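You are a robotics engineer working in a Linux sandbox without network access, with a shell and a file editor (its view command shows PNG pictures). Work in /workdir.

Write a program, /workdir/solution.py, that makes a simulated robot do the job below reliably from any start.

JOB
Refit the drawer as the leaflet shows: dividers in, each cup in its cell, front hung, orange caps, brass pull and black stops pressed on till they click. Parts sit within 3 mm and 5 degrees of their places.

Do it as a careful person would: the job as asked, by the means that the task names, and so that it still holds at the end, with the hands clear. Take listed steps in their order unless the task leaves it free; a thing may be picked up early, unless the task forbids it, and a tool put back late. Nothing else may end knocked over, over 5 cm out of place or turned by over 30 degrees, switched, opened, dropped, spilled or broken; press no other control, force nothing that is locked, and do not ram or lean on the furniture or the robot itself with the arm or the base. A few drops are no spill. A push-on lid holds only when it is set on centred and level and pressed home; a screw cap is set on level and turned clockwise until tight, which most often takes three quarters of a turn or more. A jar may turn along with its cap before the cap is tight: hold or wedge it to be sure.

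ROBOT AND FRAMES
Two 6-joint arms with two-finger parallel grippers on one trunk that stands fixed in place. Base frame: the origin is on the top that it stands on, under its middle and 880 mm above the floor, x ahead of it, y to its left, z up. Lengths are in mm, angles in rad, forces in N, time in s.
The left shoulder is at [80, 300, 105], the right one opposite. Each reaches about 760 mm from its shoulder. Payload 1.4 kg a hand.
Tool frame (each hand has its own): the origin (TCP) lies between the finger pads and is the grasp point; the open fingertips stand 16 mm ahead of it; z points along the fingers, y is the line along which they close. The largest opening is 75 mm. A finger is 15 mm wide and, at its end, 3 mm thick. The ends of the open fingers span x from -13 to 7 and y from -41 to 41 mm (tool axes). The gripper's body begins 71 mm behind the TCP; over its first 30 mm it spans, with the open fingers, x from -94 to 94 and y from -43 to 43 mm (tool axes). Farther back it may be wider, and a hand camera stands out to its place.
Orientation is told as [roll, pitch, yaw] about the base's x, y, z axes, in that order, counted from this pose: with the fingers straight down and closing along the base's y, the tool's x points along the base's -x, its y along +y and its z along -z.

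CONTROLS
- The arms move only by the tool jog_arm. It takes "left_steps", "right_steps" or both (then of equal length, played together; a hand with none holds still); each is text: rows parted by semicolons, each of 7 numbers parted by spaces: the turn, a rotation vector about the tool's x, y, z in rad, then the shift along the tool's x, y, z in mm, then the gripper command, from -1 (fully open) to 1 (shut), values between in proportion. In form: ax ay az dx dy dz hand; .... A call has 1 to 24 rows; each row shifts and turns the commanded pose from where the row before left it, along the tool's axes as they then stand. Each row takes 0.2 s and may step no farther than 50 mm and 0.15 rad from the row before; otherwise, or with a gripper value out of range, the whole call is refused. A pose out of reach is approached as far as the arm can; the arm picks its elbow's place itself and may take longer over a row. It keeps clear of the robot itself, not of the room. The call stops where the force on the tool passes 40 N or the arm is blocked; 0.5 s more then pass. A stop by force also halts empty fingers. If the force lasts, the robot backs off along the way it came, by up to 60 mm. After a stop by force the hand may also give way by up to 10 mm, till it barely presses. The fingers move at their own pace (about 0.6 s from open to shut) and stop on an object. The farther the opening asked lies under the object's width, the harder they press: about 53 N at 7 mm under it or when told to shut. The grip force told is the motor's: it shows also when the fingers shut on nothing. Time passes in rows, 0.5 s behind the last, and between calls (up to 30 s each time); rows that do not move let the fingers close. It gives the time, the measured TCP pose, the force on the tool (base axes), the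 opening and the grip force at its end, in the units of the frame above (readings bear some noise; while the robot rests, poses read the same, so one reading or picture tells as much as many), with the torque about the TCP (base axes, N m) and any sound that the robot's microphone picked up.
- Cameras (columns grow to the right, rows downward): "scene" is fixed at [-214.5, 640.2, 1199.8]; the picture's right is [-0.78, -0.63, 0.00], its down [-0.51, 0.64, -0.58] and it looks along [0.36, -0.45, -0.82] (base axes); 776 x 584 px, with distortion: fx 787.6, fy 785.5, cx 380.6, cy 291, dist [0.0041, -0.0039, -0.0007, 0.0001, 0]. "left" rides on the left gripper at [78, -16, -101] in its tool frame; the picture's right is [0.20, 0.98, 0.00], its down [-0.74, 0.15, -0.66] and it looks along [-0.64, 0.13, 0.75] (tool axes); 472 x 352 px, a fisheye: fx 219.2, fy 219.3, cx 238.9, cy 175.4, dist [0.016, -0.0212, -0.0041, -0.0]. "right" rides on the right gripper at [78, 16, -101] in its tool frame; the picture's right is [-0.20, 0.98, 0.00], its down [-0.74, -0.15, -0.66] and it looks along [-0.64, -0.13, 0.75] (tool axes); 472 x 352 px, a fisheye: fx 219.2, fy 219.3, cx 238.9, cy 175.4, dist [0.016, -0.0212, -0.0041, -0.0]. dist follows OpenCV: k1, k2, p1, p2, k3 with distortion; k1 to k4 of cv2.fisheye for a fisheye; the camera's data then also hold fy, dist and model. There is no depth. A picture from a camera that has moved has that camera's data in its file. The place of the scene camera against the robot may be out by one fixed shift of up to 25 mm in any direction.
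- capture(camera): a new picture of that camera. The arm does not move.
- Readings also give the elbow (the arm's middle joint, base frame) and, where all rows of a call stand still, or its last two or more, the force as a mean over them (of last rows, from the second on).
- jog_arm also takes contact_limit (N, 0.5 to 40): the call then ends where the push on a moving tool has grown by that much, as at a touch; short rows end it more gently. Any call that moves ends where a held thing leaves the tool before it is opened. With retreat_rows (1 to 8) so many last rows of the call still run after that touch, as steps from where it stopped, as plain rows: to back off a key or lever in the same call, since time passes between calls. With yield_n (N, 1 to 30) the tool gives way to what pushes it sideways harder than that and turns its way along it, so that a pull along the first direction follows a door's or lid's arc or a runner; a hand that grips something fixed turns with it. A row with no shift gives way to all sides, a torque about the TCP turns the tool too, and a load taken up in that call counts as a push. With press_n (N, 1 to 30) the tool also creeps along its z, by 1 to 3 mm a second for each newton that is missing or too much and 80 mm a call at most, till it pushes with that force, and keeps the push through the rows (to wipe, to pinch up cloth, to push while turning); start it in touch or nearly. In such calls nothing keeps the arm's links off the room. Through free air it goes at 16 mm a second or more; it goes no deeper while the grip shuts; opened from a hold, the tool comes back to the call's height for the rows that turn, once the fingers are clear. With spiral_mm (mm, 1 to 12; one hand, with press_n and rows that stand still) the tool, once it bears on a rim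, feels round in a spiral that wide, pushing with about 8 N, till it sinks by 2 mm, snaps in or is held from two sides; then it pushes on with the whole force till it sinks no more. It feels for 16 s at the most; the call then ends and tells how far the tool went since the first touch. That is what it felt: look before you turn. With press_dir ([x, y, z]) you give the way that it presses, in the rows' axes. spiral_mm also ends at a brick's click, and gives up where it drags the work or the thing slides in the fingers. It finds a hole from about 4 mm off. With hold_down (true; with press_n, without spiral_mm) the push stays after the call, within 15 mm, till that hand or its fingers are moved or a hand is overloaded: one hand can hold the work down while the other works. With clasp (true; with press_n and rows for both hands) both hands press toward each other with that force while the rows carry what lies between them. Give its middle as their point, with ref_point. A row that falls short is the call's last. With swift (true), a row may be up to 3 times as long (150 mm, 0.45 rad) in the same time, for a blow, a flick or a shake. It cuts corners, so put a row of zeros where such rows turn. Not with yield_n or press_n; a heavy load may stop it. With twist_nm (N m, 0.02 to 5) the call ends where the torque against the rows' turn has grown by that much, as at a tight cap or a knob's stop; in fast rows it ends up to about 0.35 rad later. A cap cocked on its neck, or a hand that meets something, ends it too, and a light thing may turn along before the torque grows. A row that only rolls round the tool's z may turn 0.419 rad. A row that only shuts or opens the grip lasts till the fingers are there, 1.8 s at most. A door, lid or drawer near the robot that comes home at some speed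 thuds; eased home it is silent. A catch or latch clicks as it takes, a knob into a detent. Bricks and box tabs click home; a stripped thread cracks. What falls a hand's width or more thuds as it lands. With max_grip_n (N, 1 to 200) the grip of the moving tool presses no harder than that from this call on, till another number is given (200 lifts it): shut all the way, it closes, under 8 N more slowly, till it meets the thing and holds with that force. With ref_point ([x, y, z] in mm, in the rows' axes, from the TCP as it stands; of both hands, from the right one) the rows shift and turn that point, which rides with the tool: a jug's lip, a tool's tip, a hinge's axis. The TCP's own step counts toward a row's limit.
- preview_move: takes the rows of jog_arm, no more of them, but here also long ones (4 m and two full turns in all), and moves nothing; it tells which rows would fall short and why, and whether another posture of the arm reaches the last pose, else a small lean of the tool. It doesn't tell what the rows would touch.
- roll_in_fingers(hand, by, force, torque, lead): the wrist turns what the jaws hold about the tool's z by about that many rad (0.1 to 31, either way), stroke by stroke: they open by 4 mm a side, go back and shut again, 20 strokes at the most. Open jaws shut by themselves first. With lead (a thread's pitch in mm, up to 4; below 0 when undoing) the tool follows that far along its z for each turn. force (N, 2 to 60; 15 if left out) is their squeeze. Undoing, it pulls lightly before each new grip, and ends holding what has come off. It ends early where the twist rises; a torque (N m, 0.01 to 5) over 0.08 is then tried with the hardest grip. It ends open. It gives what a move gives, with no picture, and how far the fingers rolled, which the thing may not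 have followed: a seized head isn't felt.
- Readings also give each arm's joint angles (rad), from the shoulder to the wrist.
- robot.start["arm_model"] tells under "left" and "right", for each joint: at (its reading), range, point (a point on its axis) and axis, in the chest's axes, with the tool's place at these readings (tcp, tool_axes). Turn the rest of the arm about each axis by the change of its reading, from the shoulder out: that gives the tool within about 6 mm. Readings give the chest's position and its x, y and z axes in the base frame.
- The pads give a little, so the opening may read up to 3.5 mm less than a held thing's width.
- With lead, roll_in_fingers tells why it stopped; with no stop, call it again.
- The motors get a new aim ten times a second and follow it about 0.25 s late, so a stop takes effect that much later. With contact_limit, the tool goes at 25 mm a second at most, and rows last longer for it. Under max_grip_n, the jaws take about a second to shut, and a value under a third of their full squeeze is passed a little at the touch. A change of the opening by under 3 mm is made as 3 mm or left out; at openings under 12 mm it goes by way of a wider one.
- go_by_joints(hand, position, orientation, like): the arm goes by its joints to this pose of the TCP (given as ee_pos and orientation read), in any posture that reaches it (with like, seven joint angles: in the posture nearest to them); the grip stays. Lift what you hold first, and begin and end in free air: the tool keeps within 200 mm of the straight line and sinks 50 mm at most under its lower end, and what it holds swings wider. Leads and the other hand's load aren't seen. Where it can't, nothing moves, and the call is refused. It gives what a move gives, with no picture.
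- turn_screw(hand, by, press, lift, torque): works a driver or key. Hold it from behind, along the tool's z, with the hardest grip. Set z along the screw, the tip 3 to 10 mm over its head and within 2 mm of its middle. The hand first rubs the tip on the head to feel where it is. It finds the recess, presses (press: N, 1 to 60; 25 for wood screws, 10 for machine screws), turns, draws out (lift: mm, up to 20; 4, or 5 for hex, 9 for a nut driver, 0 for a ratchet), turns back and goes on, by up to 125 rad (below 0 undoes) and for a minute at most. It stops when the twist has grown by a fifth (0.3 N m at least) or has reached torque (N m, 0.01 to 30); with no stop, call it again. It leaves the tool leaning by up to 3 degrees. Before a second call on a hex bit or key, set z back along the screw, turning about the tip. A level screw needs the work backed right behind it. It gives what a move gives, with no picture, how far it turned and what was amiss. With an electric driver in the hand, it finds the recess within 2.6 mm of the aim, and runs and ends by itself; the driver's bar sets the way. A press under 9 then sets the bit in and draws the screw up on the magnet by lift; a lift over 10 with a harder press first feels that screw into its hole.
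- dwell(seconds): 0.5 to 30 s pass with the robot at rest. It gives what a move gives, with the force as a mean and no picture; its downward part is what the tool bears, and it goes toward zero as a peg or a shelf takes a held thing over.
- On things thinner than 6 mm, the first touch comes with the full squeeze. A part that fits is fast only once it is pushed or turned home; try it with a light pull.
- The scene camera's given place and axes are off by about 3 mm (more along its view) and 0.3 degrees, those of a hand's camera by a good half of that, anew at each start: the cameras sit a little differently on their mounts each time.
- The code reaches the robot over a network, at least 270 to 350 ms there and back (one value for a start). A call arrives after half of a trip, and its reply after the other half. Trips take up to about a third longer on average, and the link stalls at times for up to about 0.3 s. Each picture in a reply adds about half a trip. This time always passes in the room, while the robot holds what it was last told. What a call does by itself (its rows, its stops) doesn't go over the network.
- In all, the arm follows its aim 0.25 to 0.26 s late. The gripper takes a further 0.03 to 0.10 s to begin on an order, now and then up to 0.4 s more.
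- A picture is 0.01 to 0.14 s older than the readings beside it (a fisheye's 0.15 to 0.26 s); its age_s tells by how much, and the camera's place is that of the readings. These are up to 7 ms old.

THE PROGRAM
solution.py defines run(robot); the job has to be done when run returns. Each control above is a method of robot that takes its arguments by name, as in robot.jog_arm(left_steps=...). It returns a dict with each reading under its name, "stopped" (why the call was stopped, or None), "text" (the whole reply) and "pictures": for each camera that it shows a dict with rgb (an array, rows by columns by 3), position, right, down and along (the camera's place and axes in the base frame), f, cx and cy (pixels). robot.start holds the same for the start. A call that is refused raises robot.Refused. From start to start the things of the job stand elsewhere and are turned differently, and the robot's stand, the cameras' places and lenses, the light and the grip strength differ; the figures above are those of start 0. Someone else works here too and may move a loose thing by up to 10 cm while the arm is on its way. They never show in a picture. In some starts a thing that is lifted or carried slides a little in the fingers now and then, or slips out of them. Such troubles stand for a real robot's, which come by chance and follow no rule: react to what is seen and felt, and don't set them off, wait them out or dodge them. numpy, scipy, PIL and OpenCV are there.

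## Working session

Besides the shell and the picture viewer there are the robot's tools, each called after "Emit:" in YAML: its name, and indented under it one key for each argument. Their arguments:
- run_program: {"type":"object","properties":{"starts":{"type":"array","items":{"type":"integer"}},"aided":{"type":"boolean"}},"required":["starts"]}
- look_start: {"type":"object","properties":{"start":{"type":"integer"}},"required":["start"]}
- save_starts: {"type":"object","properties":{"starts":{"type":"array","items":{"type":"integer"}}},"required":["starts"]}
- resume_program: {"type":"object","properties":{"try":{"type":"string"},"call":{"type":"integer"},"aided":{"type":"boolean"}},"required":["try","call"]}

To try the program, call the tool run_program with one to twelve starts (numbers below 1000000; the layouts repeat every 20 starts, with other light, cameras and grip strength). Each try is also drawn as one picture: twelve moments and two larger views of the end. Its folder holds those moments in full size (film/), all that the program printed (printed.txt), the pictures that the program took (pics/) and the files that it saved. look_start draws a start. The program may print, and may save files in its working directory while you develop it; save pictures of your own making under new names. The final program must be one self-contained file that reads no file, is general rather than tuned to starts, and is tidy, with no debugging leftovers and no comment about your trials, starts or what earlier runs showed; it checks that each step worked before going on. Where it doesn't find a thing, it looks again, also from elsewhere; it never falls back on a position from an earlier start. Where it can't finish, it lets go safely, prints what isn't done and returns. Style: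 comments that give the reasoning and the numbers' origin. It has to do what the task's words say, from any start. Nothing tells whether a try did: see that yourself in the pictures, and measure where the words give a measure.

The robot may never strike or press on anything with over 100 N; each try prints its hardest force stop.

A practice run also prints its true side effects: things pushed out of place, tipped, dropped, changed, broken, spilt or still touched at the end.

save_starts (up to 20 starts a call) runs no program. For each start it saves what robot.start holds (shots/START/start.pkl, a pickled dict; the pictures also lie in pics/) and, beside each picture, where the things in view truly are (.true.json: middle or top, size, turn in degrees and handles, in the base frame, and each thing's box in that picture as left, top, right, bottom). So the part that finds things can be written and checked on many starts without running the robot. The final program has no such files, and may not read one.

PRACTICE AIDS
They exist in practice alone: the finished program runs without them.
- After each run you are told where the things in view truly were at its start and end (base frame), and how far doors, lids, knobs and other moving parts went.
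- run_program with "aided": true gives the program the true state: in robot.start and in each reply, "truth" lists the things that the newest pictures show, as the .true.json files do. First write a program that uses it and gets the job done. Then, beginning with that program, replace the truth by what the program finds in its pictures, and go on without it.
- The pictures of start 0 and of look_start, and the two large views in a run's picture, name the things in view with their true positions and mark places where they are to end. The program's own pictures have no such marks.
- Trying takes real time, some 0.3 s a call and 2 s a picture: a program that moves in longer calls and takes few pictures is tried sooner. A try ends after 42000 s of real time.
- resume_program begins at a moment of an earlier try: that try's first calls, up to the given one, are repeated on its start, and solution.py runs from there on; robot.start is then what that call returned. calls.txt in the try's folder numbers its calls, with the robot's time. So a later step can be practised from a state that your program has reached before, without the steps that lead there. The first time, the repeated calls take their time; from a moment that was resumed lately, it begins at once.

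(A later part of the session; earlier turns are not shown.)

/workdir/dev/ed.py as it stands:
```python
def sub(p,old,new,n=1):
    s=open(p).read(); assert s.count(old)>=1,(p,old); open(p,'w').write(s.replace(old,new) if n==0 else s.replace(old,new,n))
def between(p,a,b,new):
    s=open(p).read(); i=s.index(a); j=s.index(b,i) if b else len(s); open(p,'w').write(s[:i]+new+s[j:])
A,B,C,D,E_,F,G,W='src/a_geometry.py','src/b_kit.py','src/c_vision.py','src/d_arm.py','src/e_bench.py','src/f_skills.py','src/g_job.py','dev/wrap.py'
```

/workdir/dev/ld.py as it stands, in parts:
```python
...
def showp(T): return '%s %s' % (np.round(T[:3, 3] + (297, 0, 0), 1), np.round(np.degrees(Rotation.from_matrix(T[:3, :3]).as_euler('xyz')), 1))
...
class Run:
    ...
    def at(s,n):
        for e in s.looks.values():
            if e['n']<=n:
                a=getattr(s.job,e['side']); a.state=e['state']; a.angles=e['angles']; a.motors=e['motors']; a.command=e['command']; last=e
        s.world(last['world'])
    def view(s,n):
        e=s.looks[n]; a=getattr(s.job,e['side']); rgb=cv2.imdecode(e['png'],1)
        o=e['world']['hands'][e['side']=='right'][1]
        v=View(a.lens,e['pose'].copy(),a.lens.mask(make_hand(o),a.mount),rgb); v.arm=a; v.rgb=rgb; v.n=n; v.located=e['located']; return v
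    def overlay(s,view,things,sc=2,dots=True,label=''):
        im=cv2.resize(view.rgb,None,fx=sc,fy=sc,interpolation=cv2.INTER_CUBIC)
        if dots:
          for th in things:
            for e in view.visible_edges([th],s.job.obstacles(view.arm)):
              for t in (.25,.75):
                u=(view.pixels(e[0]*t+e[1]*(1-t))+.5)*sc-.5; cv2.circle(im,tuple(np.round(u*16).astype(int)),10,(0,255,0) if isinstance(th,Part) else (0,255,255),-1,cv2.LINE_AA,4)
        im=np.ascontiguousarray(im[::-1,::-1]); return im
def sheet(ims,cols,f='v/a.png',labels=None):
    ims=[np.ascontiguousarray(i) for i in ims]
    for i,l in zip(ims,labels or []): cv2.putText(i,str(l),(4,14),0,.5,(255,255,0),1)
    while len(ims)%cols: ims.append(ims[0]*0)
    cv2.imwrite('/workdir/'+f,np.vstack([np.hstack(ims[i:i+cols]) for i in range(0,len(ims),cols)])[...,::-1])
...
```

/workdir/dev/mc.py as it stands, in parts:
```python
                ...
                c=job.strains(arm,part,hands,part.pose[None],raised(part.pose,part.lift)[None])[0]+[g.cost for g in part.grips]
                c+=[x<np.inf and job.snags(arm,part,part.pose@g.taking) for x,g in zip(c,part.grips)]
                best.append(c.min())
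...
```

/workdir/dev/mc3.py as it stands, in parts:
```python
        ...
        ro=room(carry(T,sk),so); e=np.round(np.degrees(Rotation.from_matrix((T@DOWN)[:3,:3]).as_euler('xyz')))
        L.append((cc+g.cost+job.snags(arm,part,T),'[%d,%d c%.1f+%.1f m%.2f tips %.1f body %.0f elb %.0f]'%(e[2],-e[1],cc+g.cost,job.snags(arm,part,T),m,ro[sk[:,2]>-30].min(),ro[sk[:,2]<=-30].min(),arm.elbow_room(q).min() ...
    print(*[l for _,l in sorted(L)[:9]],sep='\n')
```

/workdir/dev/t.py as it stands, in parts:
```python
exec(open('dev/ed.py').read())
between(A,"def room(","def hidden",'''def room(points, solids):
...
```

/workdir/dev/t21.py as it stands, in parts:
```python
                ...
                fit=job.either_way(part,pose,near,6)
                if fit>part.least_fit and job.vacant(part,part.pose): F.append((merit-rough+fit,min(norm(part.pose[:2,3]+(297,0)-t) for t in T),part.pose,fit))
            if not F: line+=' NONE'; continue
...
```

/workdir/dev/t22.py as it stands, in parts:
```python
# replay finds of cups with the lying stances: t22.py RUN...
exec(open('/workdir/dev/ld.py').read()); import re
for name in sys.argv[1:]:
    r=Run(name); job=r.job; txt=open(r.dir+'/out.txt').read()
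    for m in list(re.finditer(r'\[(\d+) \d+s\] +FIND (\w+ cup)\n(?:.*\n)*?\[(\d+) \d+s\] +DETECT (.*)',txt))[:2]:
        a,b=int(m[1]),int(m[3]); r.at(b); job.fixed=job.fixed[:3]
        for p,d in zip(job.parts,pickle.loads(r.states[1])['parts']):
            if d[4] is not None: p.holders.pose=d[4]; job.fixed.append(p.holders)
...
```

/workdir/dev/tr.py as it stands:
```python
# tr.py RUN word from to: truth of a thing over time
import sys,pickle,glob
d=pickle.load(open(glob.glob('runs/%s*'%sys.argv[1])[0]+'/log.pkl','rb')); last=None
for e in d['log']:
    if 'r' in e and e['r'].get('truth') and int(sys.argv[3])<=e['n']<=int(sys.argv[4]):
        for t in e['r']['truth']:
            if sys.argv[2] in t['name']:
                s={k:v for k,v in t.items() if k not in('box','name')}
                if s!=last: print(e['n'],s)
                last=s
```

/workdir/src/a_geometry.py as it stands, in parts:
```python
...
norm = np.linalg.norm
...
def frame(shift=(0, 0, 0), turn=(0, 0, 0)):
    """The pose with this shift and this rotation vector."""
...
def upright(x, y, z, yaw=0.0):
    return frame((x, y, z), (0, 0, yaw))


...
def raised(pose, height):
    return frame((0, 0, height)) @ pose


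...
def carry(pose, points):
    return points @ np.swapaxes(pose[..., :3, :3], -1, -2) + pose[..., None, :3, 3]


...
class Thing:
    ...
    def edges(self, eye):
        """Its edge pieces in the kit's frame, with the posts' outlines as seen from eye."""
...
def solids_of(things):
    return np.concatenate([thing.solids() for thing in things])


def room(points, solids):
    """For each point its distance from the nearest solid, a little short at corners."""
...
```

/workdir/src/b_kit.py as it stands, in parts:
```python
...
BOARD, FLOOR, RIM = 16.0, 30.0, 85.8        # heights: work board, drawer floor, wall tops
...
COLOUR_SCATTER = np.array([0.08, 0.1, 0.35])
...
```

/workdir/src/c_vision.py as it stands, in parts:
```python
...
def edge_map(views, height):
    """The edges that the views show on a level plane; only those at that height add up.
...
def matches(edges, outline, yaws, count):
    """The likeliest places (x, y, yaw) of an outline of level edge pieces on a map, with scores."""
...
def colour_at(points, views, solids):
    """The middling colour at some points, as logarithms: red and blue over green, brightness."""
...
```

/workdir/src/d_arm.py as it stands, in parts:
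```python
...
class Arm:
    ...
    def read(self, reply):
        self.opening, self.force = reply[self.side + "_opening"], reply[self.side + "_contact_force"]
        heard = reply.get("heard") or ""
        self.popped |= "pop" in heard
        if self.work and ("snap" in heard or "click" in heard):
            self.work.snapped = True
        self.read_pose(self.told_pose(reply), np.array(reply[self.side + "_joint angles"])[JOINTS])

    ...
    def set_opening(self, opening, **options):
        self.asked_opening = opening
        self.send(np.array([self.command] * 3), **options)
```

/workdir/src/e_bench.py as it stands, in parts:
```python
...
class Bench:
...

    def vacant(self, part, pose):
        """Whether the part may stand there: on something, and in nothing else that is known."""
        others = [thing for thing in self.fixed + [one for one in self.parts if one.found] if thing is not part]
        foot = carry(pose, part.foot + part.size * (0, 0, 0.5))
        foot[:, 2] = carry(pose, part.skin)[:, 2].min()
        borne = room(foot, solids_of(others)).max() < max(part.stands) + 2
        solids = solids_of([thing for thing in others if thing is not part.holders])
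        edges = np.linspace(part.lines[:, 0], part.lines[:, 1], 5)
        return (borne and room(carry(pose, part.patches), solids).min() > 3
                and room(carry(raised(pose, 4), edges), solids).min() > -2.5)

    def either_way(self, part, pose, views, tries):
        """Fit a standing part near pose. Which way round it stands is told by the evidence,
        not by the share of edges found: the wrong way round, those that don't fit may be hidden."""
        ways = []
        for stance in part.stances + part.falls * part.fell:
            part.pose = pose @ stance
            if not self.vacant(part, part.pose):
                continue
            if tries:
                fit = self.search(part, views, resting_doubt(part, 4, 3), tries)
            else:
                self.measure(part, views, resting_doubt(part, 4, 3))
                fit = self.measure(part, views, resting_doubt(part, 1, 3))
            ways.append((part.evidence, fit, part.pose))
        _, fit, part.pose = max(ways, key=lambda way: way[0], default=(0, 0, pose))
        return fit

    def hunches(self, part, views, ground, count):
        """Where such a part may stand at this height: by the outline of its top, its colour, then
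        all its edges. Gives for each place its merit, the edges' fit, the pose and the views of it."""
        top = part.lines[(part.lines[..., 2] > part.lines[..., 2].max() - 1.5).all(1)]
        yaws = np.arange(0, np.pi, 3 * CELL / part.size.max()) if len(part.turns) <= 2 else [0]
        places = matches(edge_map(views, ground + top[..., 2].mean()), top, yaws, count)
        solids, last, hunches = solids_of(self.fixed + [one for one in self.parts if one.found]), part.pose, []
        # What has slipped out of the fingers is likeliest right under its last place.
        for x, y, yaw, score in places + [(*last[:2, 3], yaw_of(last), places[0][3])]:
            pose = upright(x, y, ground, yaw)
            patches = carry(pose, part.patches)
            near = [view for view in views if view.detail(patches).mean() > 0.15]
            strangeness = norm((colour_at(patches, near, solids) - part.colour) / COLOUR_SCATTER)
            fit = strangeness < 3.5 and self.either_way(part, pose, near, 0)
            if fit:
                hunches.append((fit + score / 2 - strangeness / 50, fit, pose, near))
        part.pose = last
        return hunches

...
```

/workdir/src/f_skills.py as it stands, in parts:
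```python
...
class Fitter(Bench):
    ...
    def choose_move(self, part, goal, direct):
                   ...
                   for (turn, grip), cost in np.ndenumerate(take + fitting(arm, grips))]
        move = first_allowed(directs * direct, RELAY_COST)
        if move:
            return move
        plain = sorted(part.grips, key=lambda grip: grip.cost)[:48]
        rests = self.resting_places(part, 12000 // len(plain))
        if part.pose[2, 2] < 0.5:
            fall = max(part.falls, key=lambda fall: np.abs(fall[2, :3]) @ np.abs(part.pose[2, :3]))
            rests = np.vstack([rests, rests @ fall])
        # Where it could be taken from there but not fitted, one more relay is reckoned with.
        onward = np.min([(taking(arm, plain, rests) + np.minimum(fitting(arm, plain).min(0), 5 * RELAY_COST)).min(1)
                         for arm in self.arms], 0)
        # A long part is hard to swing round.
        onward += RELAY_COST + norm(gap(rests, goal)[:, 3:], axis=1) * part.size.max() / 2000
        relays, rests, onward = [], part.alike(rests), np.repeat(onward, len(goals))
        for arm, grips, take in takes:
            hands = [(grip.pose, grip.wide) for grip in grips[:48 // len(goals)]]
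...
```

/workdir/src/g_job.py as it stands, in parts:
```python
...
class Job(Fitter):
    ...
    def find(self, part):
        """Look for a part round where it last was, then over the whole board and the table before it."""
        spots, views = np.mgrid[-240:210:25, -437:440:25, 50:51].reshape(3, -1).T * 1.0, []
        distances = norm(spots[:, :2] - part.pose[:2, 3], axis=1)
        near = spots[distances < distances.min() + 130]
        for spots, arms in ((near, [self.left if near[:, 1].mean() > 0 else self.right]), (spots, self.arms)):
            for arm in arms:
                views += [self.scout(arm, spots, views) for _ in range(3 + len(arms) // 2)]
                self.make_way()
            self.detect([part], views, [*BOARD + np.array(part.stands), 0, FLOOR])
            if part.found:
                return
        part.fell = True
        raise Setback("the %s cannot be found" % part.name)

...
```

```bash
cd /workdir && for s in 86 92 96; do echo == $s; egrep "TOPPLE|DETECT .* cup|grip |SETBACK|=== |CHECK" runs/032_start$s/out.txt | tail -n +6 | cut -c1-175 | awk '!/DETECT.*None/ && !/cannot be found/' | head -64; done
```

```text
== 86
[51 93s] === STEP 7 real 307
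[51 93s] TOPPLE impossible
[51 93s] TOPPLED [ 314.8 -227.1   16.3] [ 0.  -0.   0.2]
[62 139s]   DETECT blue cup [ 314.5 -226.8   16.8] [ 0.  -0.2  0.5]
[63 139s] grip right blue cup pick [ 310.  -226.8   72.8] [  0.  -26.    0.5] w 52 place [361.2   0.   86. ] [  0.  -25.8   0. ] final
[95 218s] CHECK yes
[95 218s] === STEP 8 real 488
[99 227s] TOPPLE [ 311.2 -366.    43.2] [-0.  86.9 90.9] 5 1.6849529283888545
[120 280s] TOPPLE [ 301.7 -272.1   43.2] [ 0.  86.9 21.2] 24 1.3399643855646453
[129 303s] SETBACK the right arm stopped: stopped in row 9 (right hand): the held thing left the tool; the commanded pose is now the measured one
[145 327s]   DETECT red cup [ 302.1 -340.7   16.3] [ -0.1   0.1 102.1]
[146 327s] grip right red cup pick [ 300.8 -335.1   71.5] [  0.1 -34.5 -78. ] w 52 place [291.4  60.   85.3] [ -0.  -34.4  -0. ] final
[151 360s] SETBACK the red cup is not where it was
[165 383s]   DETECT red cup [ 329.6 -295.8   16. ] [ -0.1   0.  101.1]
[166 383s] grip right red cup pick [ 325.2 -296.6   72. ] [ -0.  -25.9  11.1] w 60 place [297.   55.7  86. ] [  0.  -25.8  90. ] final
[198 460s] CHECK yes
[198 460s] === STEP 9 real 875
[202 469s] TOPPLE [ 319.5 -209.2   43.2] [  -0.    86.9 -101.8] 6 1.544735284185031
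[224 528s] TOPPLE [ 366.9 -239.1   43.2] [ -0.   86.9 152.3] 52 1.9278062928394786
[242 573s] TOPPLED [ 365.  -239.    43.3] [  0.1  86.9 152.7]
[255 594s]   DETECT yellow cup [ 364.4 -240.6   43.4] [ -5.8  87.1 144.2]
[256 594s] grip right yellow cup pick [ 329.6 -220.5   55.4] [  0.3  -1.2 -30.1] w 52 place [  83.6 -118.3   39.4] [ 0.  -1.  -1.2] RELAY
[277 668s] grip right yellow cup pick [  61.3 -117.8   37.6] [  -0.    38.2 -179.4] w 52 place [289.5 -60.   83.6] [  0.  -48.7   0. ] final
[279 670s] SETBACK the right arm finds no clear way
[280 670s] grip right yellow cup pick [  61.3 -117.8   37.6] [  -0.    38.2 -179.4] w 52 place [289.5 -60.   83.6] [  0.  -48.7   0. ] final
[282 674s] SETBACK the right arm finds no clear way
[283 674s] grip right yellow cup pick [  61.3 -117.8   37.6] [  -0.    38.2 -179.4] w 52 place [289.5 -60.   83.6] [  0.  -48.7   0. ] final
[287 708s] SETBACK the right arm stopped: no reach
[293 722s] grip right yellow cup pick [  70.  -117.7   38.3] [  -0.    26.8 -179.3] w 52 place [288.3 -60.   75. ] [  0.  -60.2   0. ] final
[304 769s] SETBACK the right arm finds no clear way
[367 774s] SETBACK no grip on the yellow cup can be reached
[428 774s] SETBACK no grip on the yellow cup can be reached
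[429 774s] SETBACK the right arm finds no clear way
[442 890s] grip right yellow cup pick [ 291.1 -337.    72.8] [  0.2 -25.2 -51.1] w 52 place [292.7 -60.   86. ] [  0.  -25.8   0. ] final
[477 952s] CHECK yes
[477 952s] === STEP 10 real 1702
[481 961s] TOPPLE impossible
[481 961s] TOPPLED [ 406.2 -325.8   16.1] [0.  0.  0.2]
[492 982s]   DETECT white cup [ 406.3 -325.9   16. ] [ 0.1 -0.  -0.3]
[493 982s] grip right white cup pick [ 403.3 -326.    72.6] [  0.1 -17.2  -0.3] w 52 place [225.5   0.   86.6] [  0.  -17.2   0. ] final
[528 1077s] CHECK yes
== 92
[50 89s] === STEP 7 real 301
[50 89s] TOPPLE impossible
[50 89s] TOPPLED [ 314.6 -227.    15.8] [ 0.1 -0.1 -0.1]
[61 133s]   DETECT blue cup [ 314.7 -227.1   16.7] [ 0.  -0.4 -0. ]
[62 133s] grip right blue cup pick [ 310.  -227.1   72.6] [  0.  -26.2  -0.1] w 52 place [361.2   0.   86. ] [  0.  -25.8   0. ] final
[97 220s] CHECK yes
[97 220s] === STEP 8 real 499
[101 229s] TOPPLE [ 320.7 -370.7   43.2] [-0.  86.9 97.2] 3 1.1759033069517164
[121 278s] TOPPLE [ 332.5 -348.8   43.2] [  0.   86.9 106.4] 6 1.3231208480912462
[139 320s] TOPPLED [ 332.5 -353.6   44.2] [ -4.5  86.7 101.6]
[389 731s]   DETECT red cup [ 318.3 -358.5   43.3] [ -2.7  87.4 103.4]
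[390 731s] grip right red cup pick [ 303.5 -307.4   53.3] [ -0.2  38.7 106. ] w 52 place [289.5  60.   83.6] [  0.  -48.7   0. ] final
[428 834s] CHECK yes
[428 834s] === STEP 9 real 1398
[432 844s] TOPPLE [ 334.4 -337.7   43.2] [ -0.   86.9 121. ] 2 2.195120212328721
[454 901s] TOPPLE [ 321.3 -386.1   43.2] [-0.  86.9 88.5] 3 1.355217886825572
[473 945s] TOPPLED [ 324.7 -389.7   43.6] [-5.6 86.9 85.4]
[603 1162s]   DETECT yellow cup [ 202.2 -295.2   39.2] [ 86.9   0.  -89.1]
[603 1162s] SETBACK no grip on the yellow cup can be reached
[653 1265s]   DETECT yellow cup [ 266.8 -363.8   42.8] [-2.  86.3 -4.4]
[653 1265s] SETBACK no grip on the yellow cup can be reached
[703 1393s]   DETECT yellow cup [ 269.  -357.6   43. ] [-11.4  87.1 -23.3]
[703 1393s] SETBACK no grip on the yellow cup can be reached
[742 1487s]   DETECT yellow cup [ 324.3 -390.3   43.5] [ 0.  87.  90.7]
[743 1487s] grip right yellow cup pick [ 323.6 -337.2   53.8] [ 0.  38.3 90.7] w 52 place [289.5 -60.   83.6] [  0.  -48.7   0. ] final
[780 1573s] CHECK yes
[780 1573s] === STEP 10 real 2569
[784 1581s] TOPPLE [ 323.8 -345.6   43.2] [-0.  86.9 76.1] 7 2.345297556156466
[805 1636s] TOPPLE [ 279.9 -291.9   43.2] [ 0.  86.9  0.6] 52 0.732101094397672
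[823 1682s] TOPPLED [ 281.9 -291.7   43.7] [-0.4 87.2  0.7]
[836 1699s]   DETECT white cup [ 282.3 -292.7   43.3] [ 0.7 86.9  2.3]
[837 1699s] grip right white cup pick [ 322.4 -291.6   55.4] [0.  1.  1.7] w 52 place [ 298.3 -334.8   55.4] [ 0.   1.  89.9] RELAY
[858 1773s] grip right white cup pick [ 301.  -323.    54.5] [-0.2 38.3 88.9] w 52 place [ 364.4 -289.2   69.6] [ -0.  -48.7   7.7] RELAY
[880 1848s] grip right white cup pick [ 374.2 -291.9   72.7] [ -0.3 -17.4   7.7] w 52 place [225.5   0.   86.6] [  0.  -17.2   0. ] final
[915 1913s] CHECK yes
== 96
[50 94s] === STEP 7 real 270
[50 94s] TOPPLE impossible
[50 94s] TOPPLED [ 315.1 -226.9   16.1] [ 0.1  0.1 -0.1]
[61 139s]   DETECT blue cup [ 317.4 -229.6   15.5] [ 0.1  0.  -0. ]
[62 139s] grip right blue cup pick [ 313.1 -229.7   71.5] [  0.1 -25.7  -0. ] w 52 place [361.2   0.   86. ] [  0.  -25.8   0. ] final
[98 231s] CHECK yes
[98 231s] === STEP 8 real 478
[102 240s] TOPPLE [ 325.1 -203.6   43.2] [ -0.   86.9 -98.6] 1 1.7767405990740095
[123 293s] TOPPLE [ 332.9 -260.5   43.2] [  0.   86.9 104.2] 41 2.230617197714526
[142 340s] TOPPLED [ 333.7 -260.6   43.2] [  0.4  86.9 105.7]
    states[i] = pickle.dumps(save_state(job)); say('=== STEP', i, 'real %.0f' % (time.time() - t0)); job.persist(*step)
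```

```bash
cd /workdir && cat > dev/t23.py <<'E'
# proposals for a lying cup: t23.py RUN findindex x y
exec(open('/workdir/dev/ld.py').read()); import re
r=Run(sys.argv[1]); job=r.job; txt=open(r.dir+'/out.txt').read(); P=np.array([float(sys.argv[3])-297,float(sys.argv[4])])
for k in eval(sys.argv[2]):
        m=list(re.finditer(r'\[(\d+) \d+s\] +FIND (\w+ cup)\n(?:.*\n)*?\[(\d+) \d+s\] +DETECT (.*)',txt))[k]
        a,b=int(m[1]),int(m[3]); r.at(b); job.fixed=job.fixed[:3]
        for arm in job.arms: arm.hand.pose=frame((0,0,5000)); arm.forearm.pose=frame((0,0,5000))
        views=[r.view(n) for n in r.looks if a<=n<=b]; part=[p for p in job.parts if p.name==m[2]][0]; part.found=part.known=False; part.fell=True
        print(m[2],m[4],[v.n for v in views],showp(part.pose))
        for fall in [np.eye(4),part.falls[0],part.falls[4]]:
            last=part.pose; part.pose=fall; lines=part.edges(np.array([0,0,1e3])); part.pose=last
            top=lines[(lines[...,2]>lines[...,2].max()-7).all(1)]
            pl=matches(edge_map(views,16+top[...,2].mean()),top,np.arange(0,np.pi,.075),28)
            solids=solids_of(job.fixed+[o for o in job.parts if o.found])
            print('  ',len(top),*['#%d(%.0f,%.0f,%.0f s%.2f c%.1f)'%(i,x+297,y,np.degrees(yaw),s,norm((colour_at(carry(upright(x,y,16,yaw),part.patches),views,solids)-part.colour)/COLOUR_SCATTER)) for i,(x,y,yaw,s) in enumerate(pl) if norm(P-(x,y))<30])
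        sheet([r.overlay(v,[],sc=1) for v in views],3)
E
export OMP_NUM_THREADS=1; python3 dev/t23.py 032_start92 '(1,2,8,9)' 322 -375;  python3 dev/t23.py 032_start96 '(1,2,3)' 327 -236;  python3 dev/tr.py 032_start96 red 100 200 | cut -c1-200
```

```text
red cup red cup None [145, 148, 151] [ 332.5 -353.6   44.2] [ -4.5  86.7 101.6]
   30 #7(332,-351,99 s0.22 c5.1) #26(344,-380,21 s0.15 c11.9)
   16
   14 #7(338,-378,107 s0.30 c11.8)
red cup red cup None [184, 187, 190] [ 332.5 -353.6   44.2] [ -4.5  86.7 101.6]
   30
   16 #10(334,-374,0 s0.29 c11.9)
   14 #7(340,-378,107 s0.32 c11.8)
yellow cup yellow cup None [478, 481, 484] [ 324.7 -389.7   43.6] [-5.6 86.9 85.4]
   30 #0(323,-368,0 s0.50 c4.0)
   16 #0(329,-366,86 s0.51 c4.0)
   14 #0(323,-364,90 s0.59 c3.9)
yellow cup yellow cup None [517, 520, 523] [ 324.7 -389.7   43.6] [-5.6 86.9 85.4]
   30 #0(326,-364,90 s0.58 c3.8)
   16 #0(328,-364,86 s0.50 c3.8)
   14 #0(324,-363,90 s0.57 c3.9)
red cup red cup None [147, 150, 153] [ 333.7 -260.6   43.2] [  0.4  86.9 105.7]
   30 #1(326,-238,13 s0.49 c3.8) #6(348,-238,0 s0.28 c4.5) #18(308,-230,9 s0.19 c3.8)
   16 #1(328,-242,17 s0.48 c3.9) #8(302,-242,176 s0.32 c3.3)
   14 #0(326,-236,107 s0.55 c3.8) #13(348,-237,0 s0.28 c4.5) #26(299,-230,103 s0.24 c3.3)
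red cup red cup None [186, 189, 192] [ 333.7 -260.6   43.2] [  0.4  86.9 105.7]
   30 #1(329,-234,103 s0.49 c3.8) #5(314,-240,17 s0.36 c3.9)
   16 #1(332,-234,103 s0.48 c3.9) #14(353,-244,90 s0.26 c4.4)
   14 #0(326,-236,107 s0.56 c3.8) #18(350,-246,0 s0.25 c4.4)
red cup red cup None [225, 228, 231] [ 333.7 -260.6   43.2] [  0.4  86.9 105.7]
   30 #0(326,-238,13 s0.50 c3.8)
   16 #0(329,-240,13 s0.47 c3.9)
   14 #0(326,-236,107 s0.55 c3.7)
100 {'centre': [315.0, -309.0, 42.0], 'size': [52.0, 60.0, 52.0], 'yaw': -90.0, 'tilt': 0, 'foot_top_z': [16.0, 68.0]}
110 {'centre': [316.0, -308.0, 43.0], 'size': [52.0, 60.0, 52.0], 'yaw': -88.0, 'tilt': 1, 'foot_top_z': [16.0, 69.0]}
111 {'centre': [316.0, -308.0, 116.0], 'size': [52.0, 60.0, 52.0], 'yaw': -88.0, 'tilt': 1, 'foot_top_z': [89.0, 142.0]}
112 {'centre': [316.0, -308.0, 116.0], 'size': [52.0, 60.0, 52.0], 'yaw': -88.0, 'tilt': 1, 'foot_top_z': [89.0, 143.0]}
113 {'centre': [345.0, -217.0, 193.0], 'size': [52.0, 60.0, 52.0], 'yaw': 178.0, 'tilt': 85, 'foot_top_z': [153.0, 233.0]}
114 {'centre': [323.0, -228.0, 121.0], 'size': [52.0, 60.0, 52.0], 'yaw': 172.0, 'tilt': 87, 'foot_top_z': [89.0, 153.0]}
115 {'centre': [323.0, -229.0, 66.0], 'size': [52.0, 60.0, 52.0], 'yaw': 172.0, 'tilt': 87, 'foot_top_z': [33.0, 98.0]}
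117 {'centre': [321.0, -226.0, 45.0], 'size': [52.0, 60.0, 52.0], 'yaw': 172.0, 'tilt': 88, 'foot_top_z': [14.0, 77.0]}
119 {'centre': [321.0, -226.0, 45.0], 'size': [52.0, 60.0, 52.0], 'yaw': 172.0, 'tilt': 88, 'foot_top_z': [14.0, 76.0]}
131 {'centre': [323.0, -226.0, 45.0], 'size': [52.0, 60.0, 52.0], 'yaw': 173.0, 'tilt': 88, 'foot_top_z': [14.0, 76.0]}
132 {'centre': [322.0, -226.0, 121.0], 'size': [52.0, 60.0, 52.0], 'yaw': 173.0, 'tilt': 88, 'foot_top_z': [90.0, 153.0]}
134 {'centre': [327.0, -235.0, 118.0], 'size': [52.0, 60.0, 52.0], 'yaw': 15.0, 'tilt': 88, 'foot_top_z': [87.0, 149.0]}
136 {'centre': [326.0, -235.0, 63.0], 'size': [52.0, 60.0, 52.0], 'yaw': 15.0, 'tilt': 88, 'foot_top_z': [32.0, 95.0]}
138 {'centre': [327.0, -236.0, 45.0], 'size': [52.0, 60.0, 52.0], 'yaw': 15.0, 'tilt': 88, 'foot_top_z': [14.0, 77.0]}
140 {'centre': [327.0, -236.0, 45.0], 'size': [52.0, 60.0, 52.0], 'yaw': 15.0, 'tilt': 88, 'foot_top_z': [14.0, 76.0]}
```

View /workdir/v/a.png

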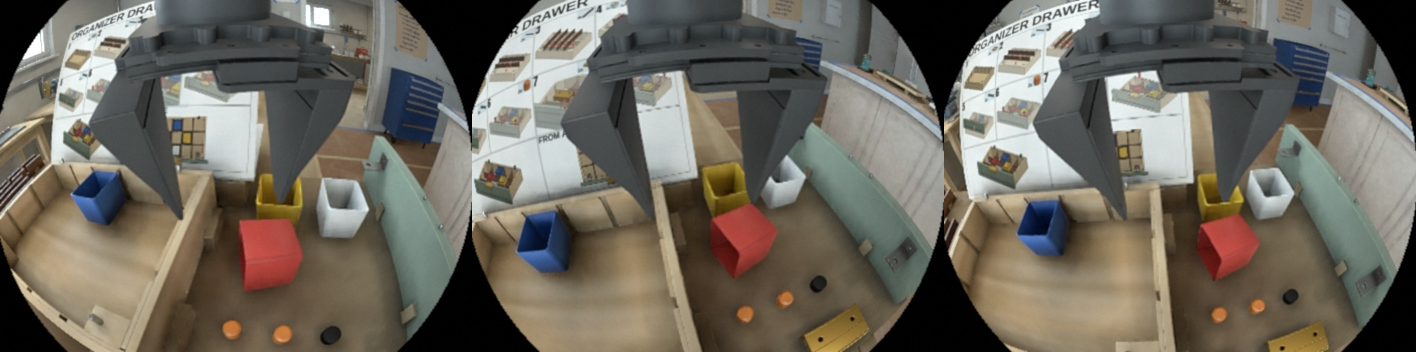

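```bash
cd /workdir && cat > dev/t24.py <<'E'
exec(open('/workdir/dev/ld.py').read()); import re
for name,k,x,y,z in (('032_start96',1,327,-236,16),('032_start92',1,326,-330,16),('032_start92',8,324,-364,16),('032_start86',3,341,-227,16),('029_start96',0,347,-258,16),('029_start96',2,252,127,30),('032_start86',0,315,-227,16),('032_start86',5,406,-326,16)):
    r=Run(name); job=r.job; txt=open(r.dir+'/out.txt').read()
    M=list(re.finditer(r'\[(\d+) \d+s\] +FIND (\w+ cup)\n(?:.*\n)*?\[(\d+) \d+s\] +DETECT (.*)',txt)); m=M[min(k,len(M)-1)]
    a,b=int(m[1]),int(m[3])+(40 if z==30 else 0); r.at(b)
    for arm in job.arms: arm.hand.pose=frame((0,0,5000)); arm.forearm.pose=frame((0,0,5000))
    views=[r.view(n) for n in r.looks if a<=n<=b+(27 if z==30 else 0)]; part=[p for p in job.parts if p.name==m[2]][0]; part.found=False
    solids=solids_of(job.fixed+[o for o in job.parts if o.found]); c=colour_at(carry(upright(x-297,y,z),part.patches),views,solids)
    print(name,m[2],c,c-part.colour,(c-part.colour)/COLOUR_SCATTER)
E
export OMP_NUM_THREADS=1; python3 dev/t24.py
```

```text
032_start96 red cup [ 0.82 -0.09  4.67] [-0.25  0.04  0.67] [-3.16  0.36  1.93]
032_start92 red cup [ 0.76 -0.1   4.68] [-0.31  0.03  0.68] [-3.82  0.31  1.93]
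032_start92 yellow cup [ 0.12 -0.84  4.99] [-0.18  0.26  0.69] [-2.19  2.62  1.98]
032_start86 yellow cup [ 0.18 -0.91  5.03] [-0.12  0.19  0.73] [-1.49  1.91  2.07]
029_start96 white cup [-0.04  0.    5.28] [-0.09  0.08  0.38] [-1.1   0.8   1.08]
029_start96 white cup [ 0.26 -0.3   4.23] [ 0.21 -0.22 -0.67] [ 2.64 -2.22 -1.91]
032_start86 blue cup [-0.53  0.6   3.82] [-0.07  0.06 -0.18] [-0.83  0.6  -0.5 ]
032_start86 white cup [ 0.05 -0.07  4.82] [ 0.    0.01 -0.08] [ 0.06  0.1  -0.24]
```

```bash
cd /workdir && python3 - <<'E'
exec(open('dev/ed.py').read())
sub(E_,"""        # What has slipped out of the fingers is likeliest right under its last place.
""","""        # A lying cup shows an outer wall, which is paler and brighter than its inside.
        colours = part.colour * np.array([(1, 1, 1), (0.75, 0.75, 1.15)])[:1 + part.fell]
        # What has slipped out of the fingers is likeliest right under its last place.
""")
sub(E_,"strangeness = norm((colour_at(patches, near, solids) - part.colour) / COLOUR_SCATTER)","strangeness = norm((colour_at(patches, near, solids) - colours) / COLOUR_SCATTER, axis=1).min()")
between(E_,"    def vacant(self, part, pose):","    def either_way",'''    def vacant(self, part):
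        """Whether a part may be where it is thought: on something, and in nothing else that is known."""
        others = [thing for thing in self.fixed + [one for one in self.parts if one.found] if thing is not part]
        foot = carry(part.pose, part.foot + part.size * (0, 0, 0.5))
        foot[:, 2] = carry(part.pose, part.skin)[:, 2].min()
        if room(foot, solids_of(others)).max() > max(part.stands) + 2:
            return False
        others = [thing for thing in others if thing is not part.holders]
        edges = carry(raised(part.pose, 4), np.linspace(part.lines[:, 0], part.lines[:, 1], 5))
        skins = np.vstack([carry(thing.pose, thing.skin) for thing in others])
        return (room(carry(part.pose, part.patches), solids_of(others)).min() > 3
                and room(edges, solids_of(others)).min() > -2.5 and room(skins, part.solids()).min() > -6)

''')
sub(E_,"self.vacant(part, part.pose)","self.vacant(part)",0)
sub(F,"rests = np.vstack([rests, rests @ fall])","rests = np.vstack([rests, rests[rests[:, 2, 3] == BOARD] @ fall])")
sub(G,"""            for arm in arms:
                views += [""","""            for arm in arms:
                arm.set_opening(0)      # shut fingers hide the least
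                views += [""")
E
sed -i 's/job.vacant(part,part.pose)/job.vacant(part)/' dev/mc.py dev/t21.py; sed -i 's/job.snags(arm,part,part.pose@g.taking)/job.snags(arm,part,g)/; s/job.snags(arm,part,T)/job.snags(arm,part,g)/g' dev/mc*.py
export OMP_NUM_THREADS=1; (timeout 560 python3 dev/t22.py 032_start96 029_start96 029_start91 > /tmp/a.txt &  timeout 560 python3 dev/t22.py 032_start92 032_start86 > /tmp/b.txt; wait); cat /tmp/a.txt /tmp/b.txt; sed -n '/STEP 9/,/STEP 10/p' runs/029_start91/out.txt | egrep -v "route|look|follow" | cut -c1-190 | tail -32
```

```text
032_start96 3 blue cup [ 317.4 -229.6   15.5] [ 0.1  0.  -0. ] -> True [ 314.2 -226.6   17. ] [-0.1  0.1  0.9] 24s
     (e22 f0.45 314,-227,17 upz) (e20 f0.43 315,-227,16 upz) (e20 f0.43 315,-227,16 upz) (e14 f0.38 314,-254,39 upy) (e14 f0.38 314,-254,39 upy) (e14 f0.38 314,-254,39 upy)
032_start96 3 red cup None -> True [ 333.6 -260.7   43.3] [  0.7  87.3 105.5] 24s
     (e22 f0.50 334,-261,43 upx) (e20 f0.45 333,-261,43 upx) (e14 f0.39 337,-261,39 upy) (e8 f0.35 299,-239,43 upx) (e5 f0.29 331,-213,39 upy) (e5 f0.30 298,-239,43 upx)
029_start96 3 white cup None -> True [ 367.8 -241.8   39.9] [ 86.9   0.3 -52.8] 14s
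     (e35 f0.61 368,-242,40 upy) (e13 f0.36 365,-239,43 upx) (e13 f0.43 321,-270,43 upx) (e12 f0.44 331,-239,39 upy) (e10 f0.40 322,-270,42 upx) (e9 f0.33 328,-274,39 upy)
029_start96 3 white cup None -> True [ 368.  -242.    39.4] [ 86.9   0.  -52.8] 7s
     (e29 f0.58 368,-242,39 upy) (e8 f0.37 321,-271,43 upx) (e7 f0.33 328,-233,43 upx) (e7 f0.33 327,-274,39 upy) (e7 f0.30 344,-256,16 upz) (e7 f0.32 364,-239,43 upx)
029_start91 3 yellow cup [298.3 -58.6  29.7] [ 0.   0.3 -3.1] -> True [297.1 -55.8  30.1] [ 0.  -0.   3.2] 4s
     (e10 f0.36 297,-56,30 upz) (e10 f0.36 297,-56,30 upz) (e10 f0.43 267,-61,57 upx) (e5 f0.33 321,-55,57 upx) (e5 f0.38 317,-51,53 upy)
032_start92 3 blue cup [ 314.7 -227.1   16.7] [ 0.  -0.4 -0. ] -> True [ 314.7 -227.    16.3] [ 0.1 -0.2  0.1] 24s
     (e36 f0.66 315,-227,17 upz) (e35 f0.64 315,-227,16 upz) (e34 f0.63 315,-227,16 upz) (e18 f0.47 315,-201,39 upy) (e17 f0.56 287,-227,43 upx) (e17 f0.56 287,-227,43 upx)
032_start92 3 red cup None -> True [ 333.1 -354.    43.6] [  3.7  87.2 109.9] 23s
     (e22 f0.54 333,-354,44 upx) (e13 f0.40 336,-354,40 upy) (e7 f0.38 299,-334,43 upx) (e6 f0.32 350,-324,43 upx) (e6 f0.34 321,-305,43 upx) (e5 f0.30 327,-329,16 upz)
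032_start86 3 blue cup [ 314.5 -226.8   16.8] [ 0.  -0.2  0.5] -> True [ 314.6 -226.8   16.6] [ 0.  -0.1  0.4] 19s
     (e31 f0.53 315,-227,17 upz) (e29 f0.52 315,-227,16 upz) (e25 f0.46 315,-227,16 upz) (e20 f0.56 287,-227,43 upx) (e20 f0.56 287,-227,43 upx) (e20 f0.55 287,-227,43 upx)
032_start86 3 red cup [ 302.1 -340.7   16.3] [ -0.1   0.1 102.1] -> True [ 302.3 -340.8   16. ] [ -0.2   0.2 102. ] 23s
     (e38 f0.62 302,-341,16 upz) (e35 f0.61 302,-341,16 upz) (e14 f0.46 278,-342,43 upx) (e13 f0.41 322,-335,43 upx) (e13 f0.41 322,-334,43 upx) (e13 f0.43 296,-316,43 upx)
[507 1004s]   measure yellow cup 2 fit 0.25 moved [  0.9    0.    -0.34   1.93 -10.65   2.56] at [299.5 -58.8  91.8] [ 0.3 -0.9  0.3]
[507 1004s]   search yellow cup 2 fit 0.26 moved [-6.1   0.05  1.65  0.42 35.52  1.34] at [293.4 -58.7  93.4] [0.3 1.1 0.4]
[507 1004s]   search yellow cup 2 fit 0.41 moved [  16.11   -0.26   24.66   13.6  -452.08   -6.21] at [315.6 -59.  116.4] [  1.1 -26.8  -0.2]
[507 1004s] SETBACK the right arm cannot reach
[511 1013s] grip right yellow cup pick [299.4 -56.7 153.3] [ 0.6 -8.   0. ] w 52 place [ 317.6 -316.5   56.2] [-0.4 18.8 91.4] RELAY
[511 1013s] SET_DOWN
[516 1037s]  measure yellow cup 1 fit 0.55 moved [-0.16  0.53 -0.21  5.21  2.3  -3.96] at [ 319.7 -317.8   36.5] [ 0.  -0.5 91. ]
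[517 1041s]  RELEASE
[519 1044s]   opening r 61 -> 60.7
[521 1047s]  search yellow cup 1 fit 0.64 moved [-2.3   1.77  0.08  0.02  0.15  9.78] at [ 319.7 -322.5   16.1] [ 0.  -0.  92.2]
[524 1054s] grip right yellow cup pick [ 316.8 -322.7   72.6] [  0.  -17.2   2.2] w 60 place [297.  -63.   86.6] [  0.  -17.2  90. ] final
[524 1054s] PICK yellow cup
[525 1056s]  opening r 75 -> 74.8
[529 1062s]  search yellow cup 1 fit 0.59 moved [-0.33 -0.23  0.06  0.43 -1.31  3.25] at [ 319.4 -322.8   16.1] [-0.1 -0.  92.4]
[532 1070s]  opening r 0 -> 59.8
[533 1074s] INSERT
[536 1079s]  measure yellow cup 1 fit 0.62 moved [ 0.79  0.01 -0.47 -5.24  0.38 -1.05] at [297.9 -60.9 110.2] [  0.6  -0.1 180. ]
[537 1081s]  opening l 0 -> 0.0
[541 1093s]  ALIGN
[544 1096s]   measure yellow cup 2 fit 0.41 moved [-0.12  0.55 -0.33  1.64 -0.48 -1.49] at [297.2 -57.7  90.8] [ -0.2   0.  180. ]
[544 1096s]   search yellow cup 2 fit 0.41 moved [ 0.1   0.01 -0.01  0.09 -0.03 -0.25] at [297.3 -57.7  90.8] [ -0.2   0.  179.9]
[544 1096s]   search yellow cup 2 fit 0.45 moved [ 0.11 -0.03  0.01 -0.06 -4.03 -2.98] at [297.3 -57.7  90.8] [ -0.2   0.3 179.8]
[547 1102s]   measure yellow cup 2 fit 0.42 moved [ 0.05 -0.2  -0.15 -0.6   0.28 -1.28] at [298.5 -60.8  92.8] [  0.1   0.1 179.9]
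[550 1108s]   measure yellow cup 2 fit 0.42 moved [-1.46  0.18  0.08 -0.18  7.32  0.18] at [296.  -60.1  78.4] [  -0.    -0.3 -179.9]
[550 1108s]   search yellow cup 2 fit 0.45 moved [-0.61 -0.06  0.04 -0.35  8.33  1.53] at [295.4 -60.2  78.5] [   0.    -0.8 -179.8]
[550 1108s]   search yellow cup 2 fit 0.45 moved [-0.8  -0.05  0.03 -0.34  8.47  3.27] at [295.2 -60.2  78.5] [   0.    -0.8 -179.7]
[554 1121s]  SINK True offset [0.36 0.24 0.96] [0.91 0.92 1.   1.02]
[554 1121s]  RELEASE
[556 1124s]   opening r 69 -> 68.8
[559 1127s]  search yellow cup 2 fit 0.61 moved [  2.07  -1.41  -0.75   0.65 -14.1  -12.1 ] at [299.4 -61.2  30.2] [ -0.    0.7 179.4]
[559 1127s] CHECK yes
[559 1127s] === STEP 10 real 3751
```

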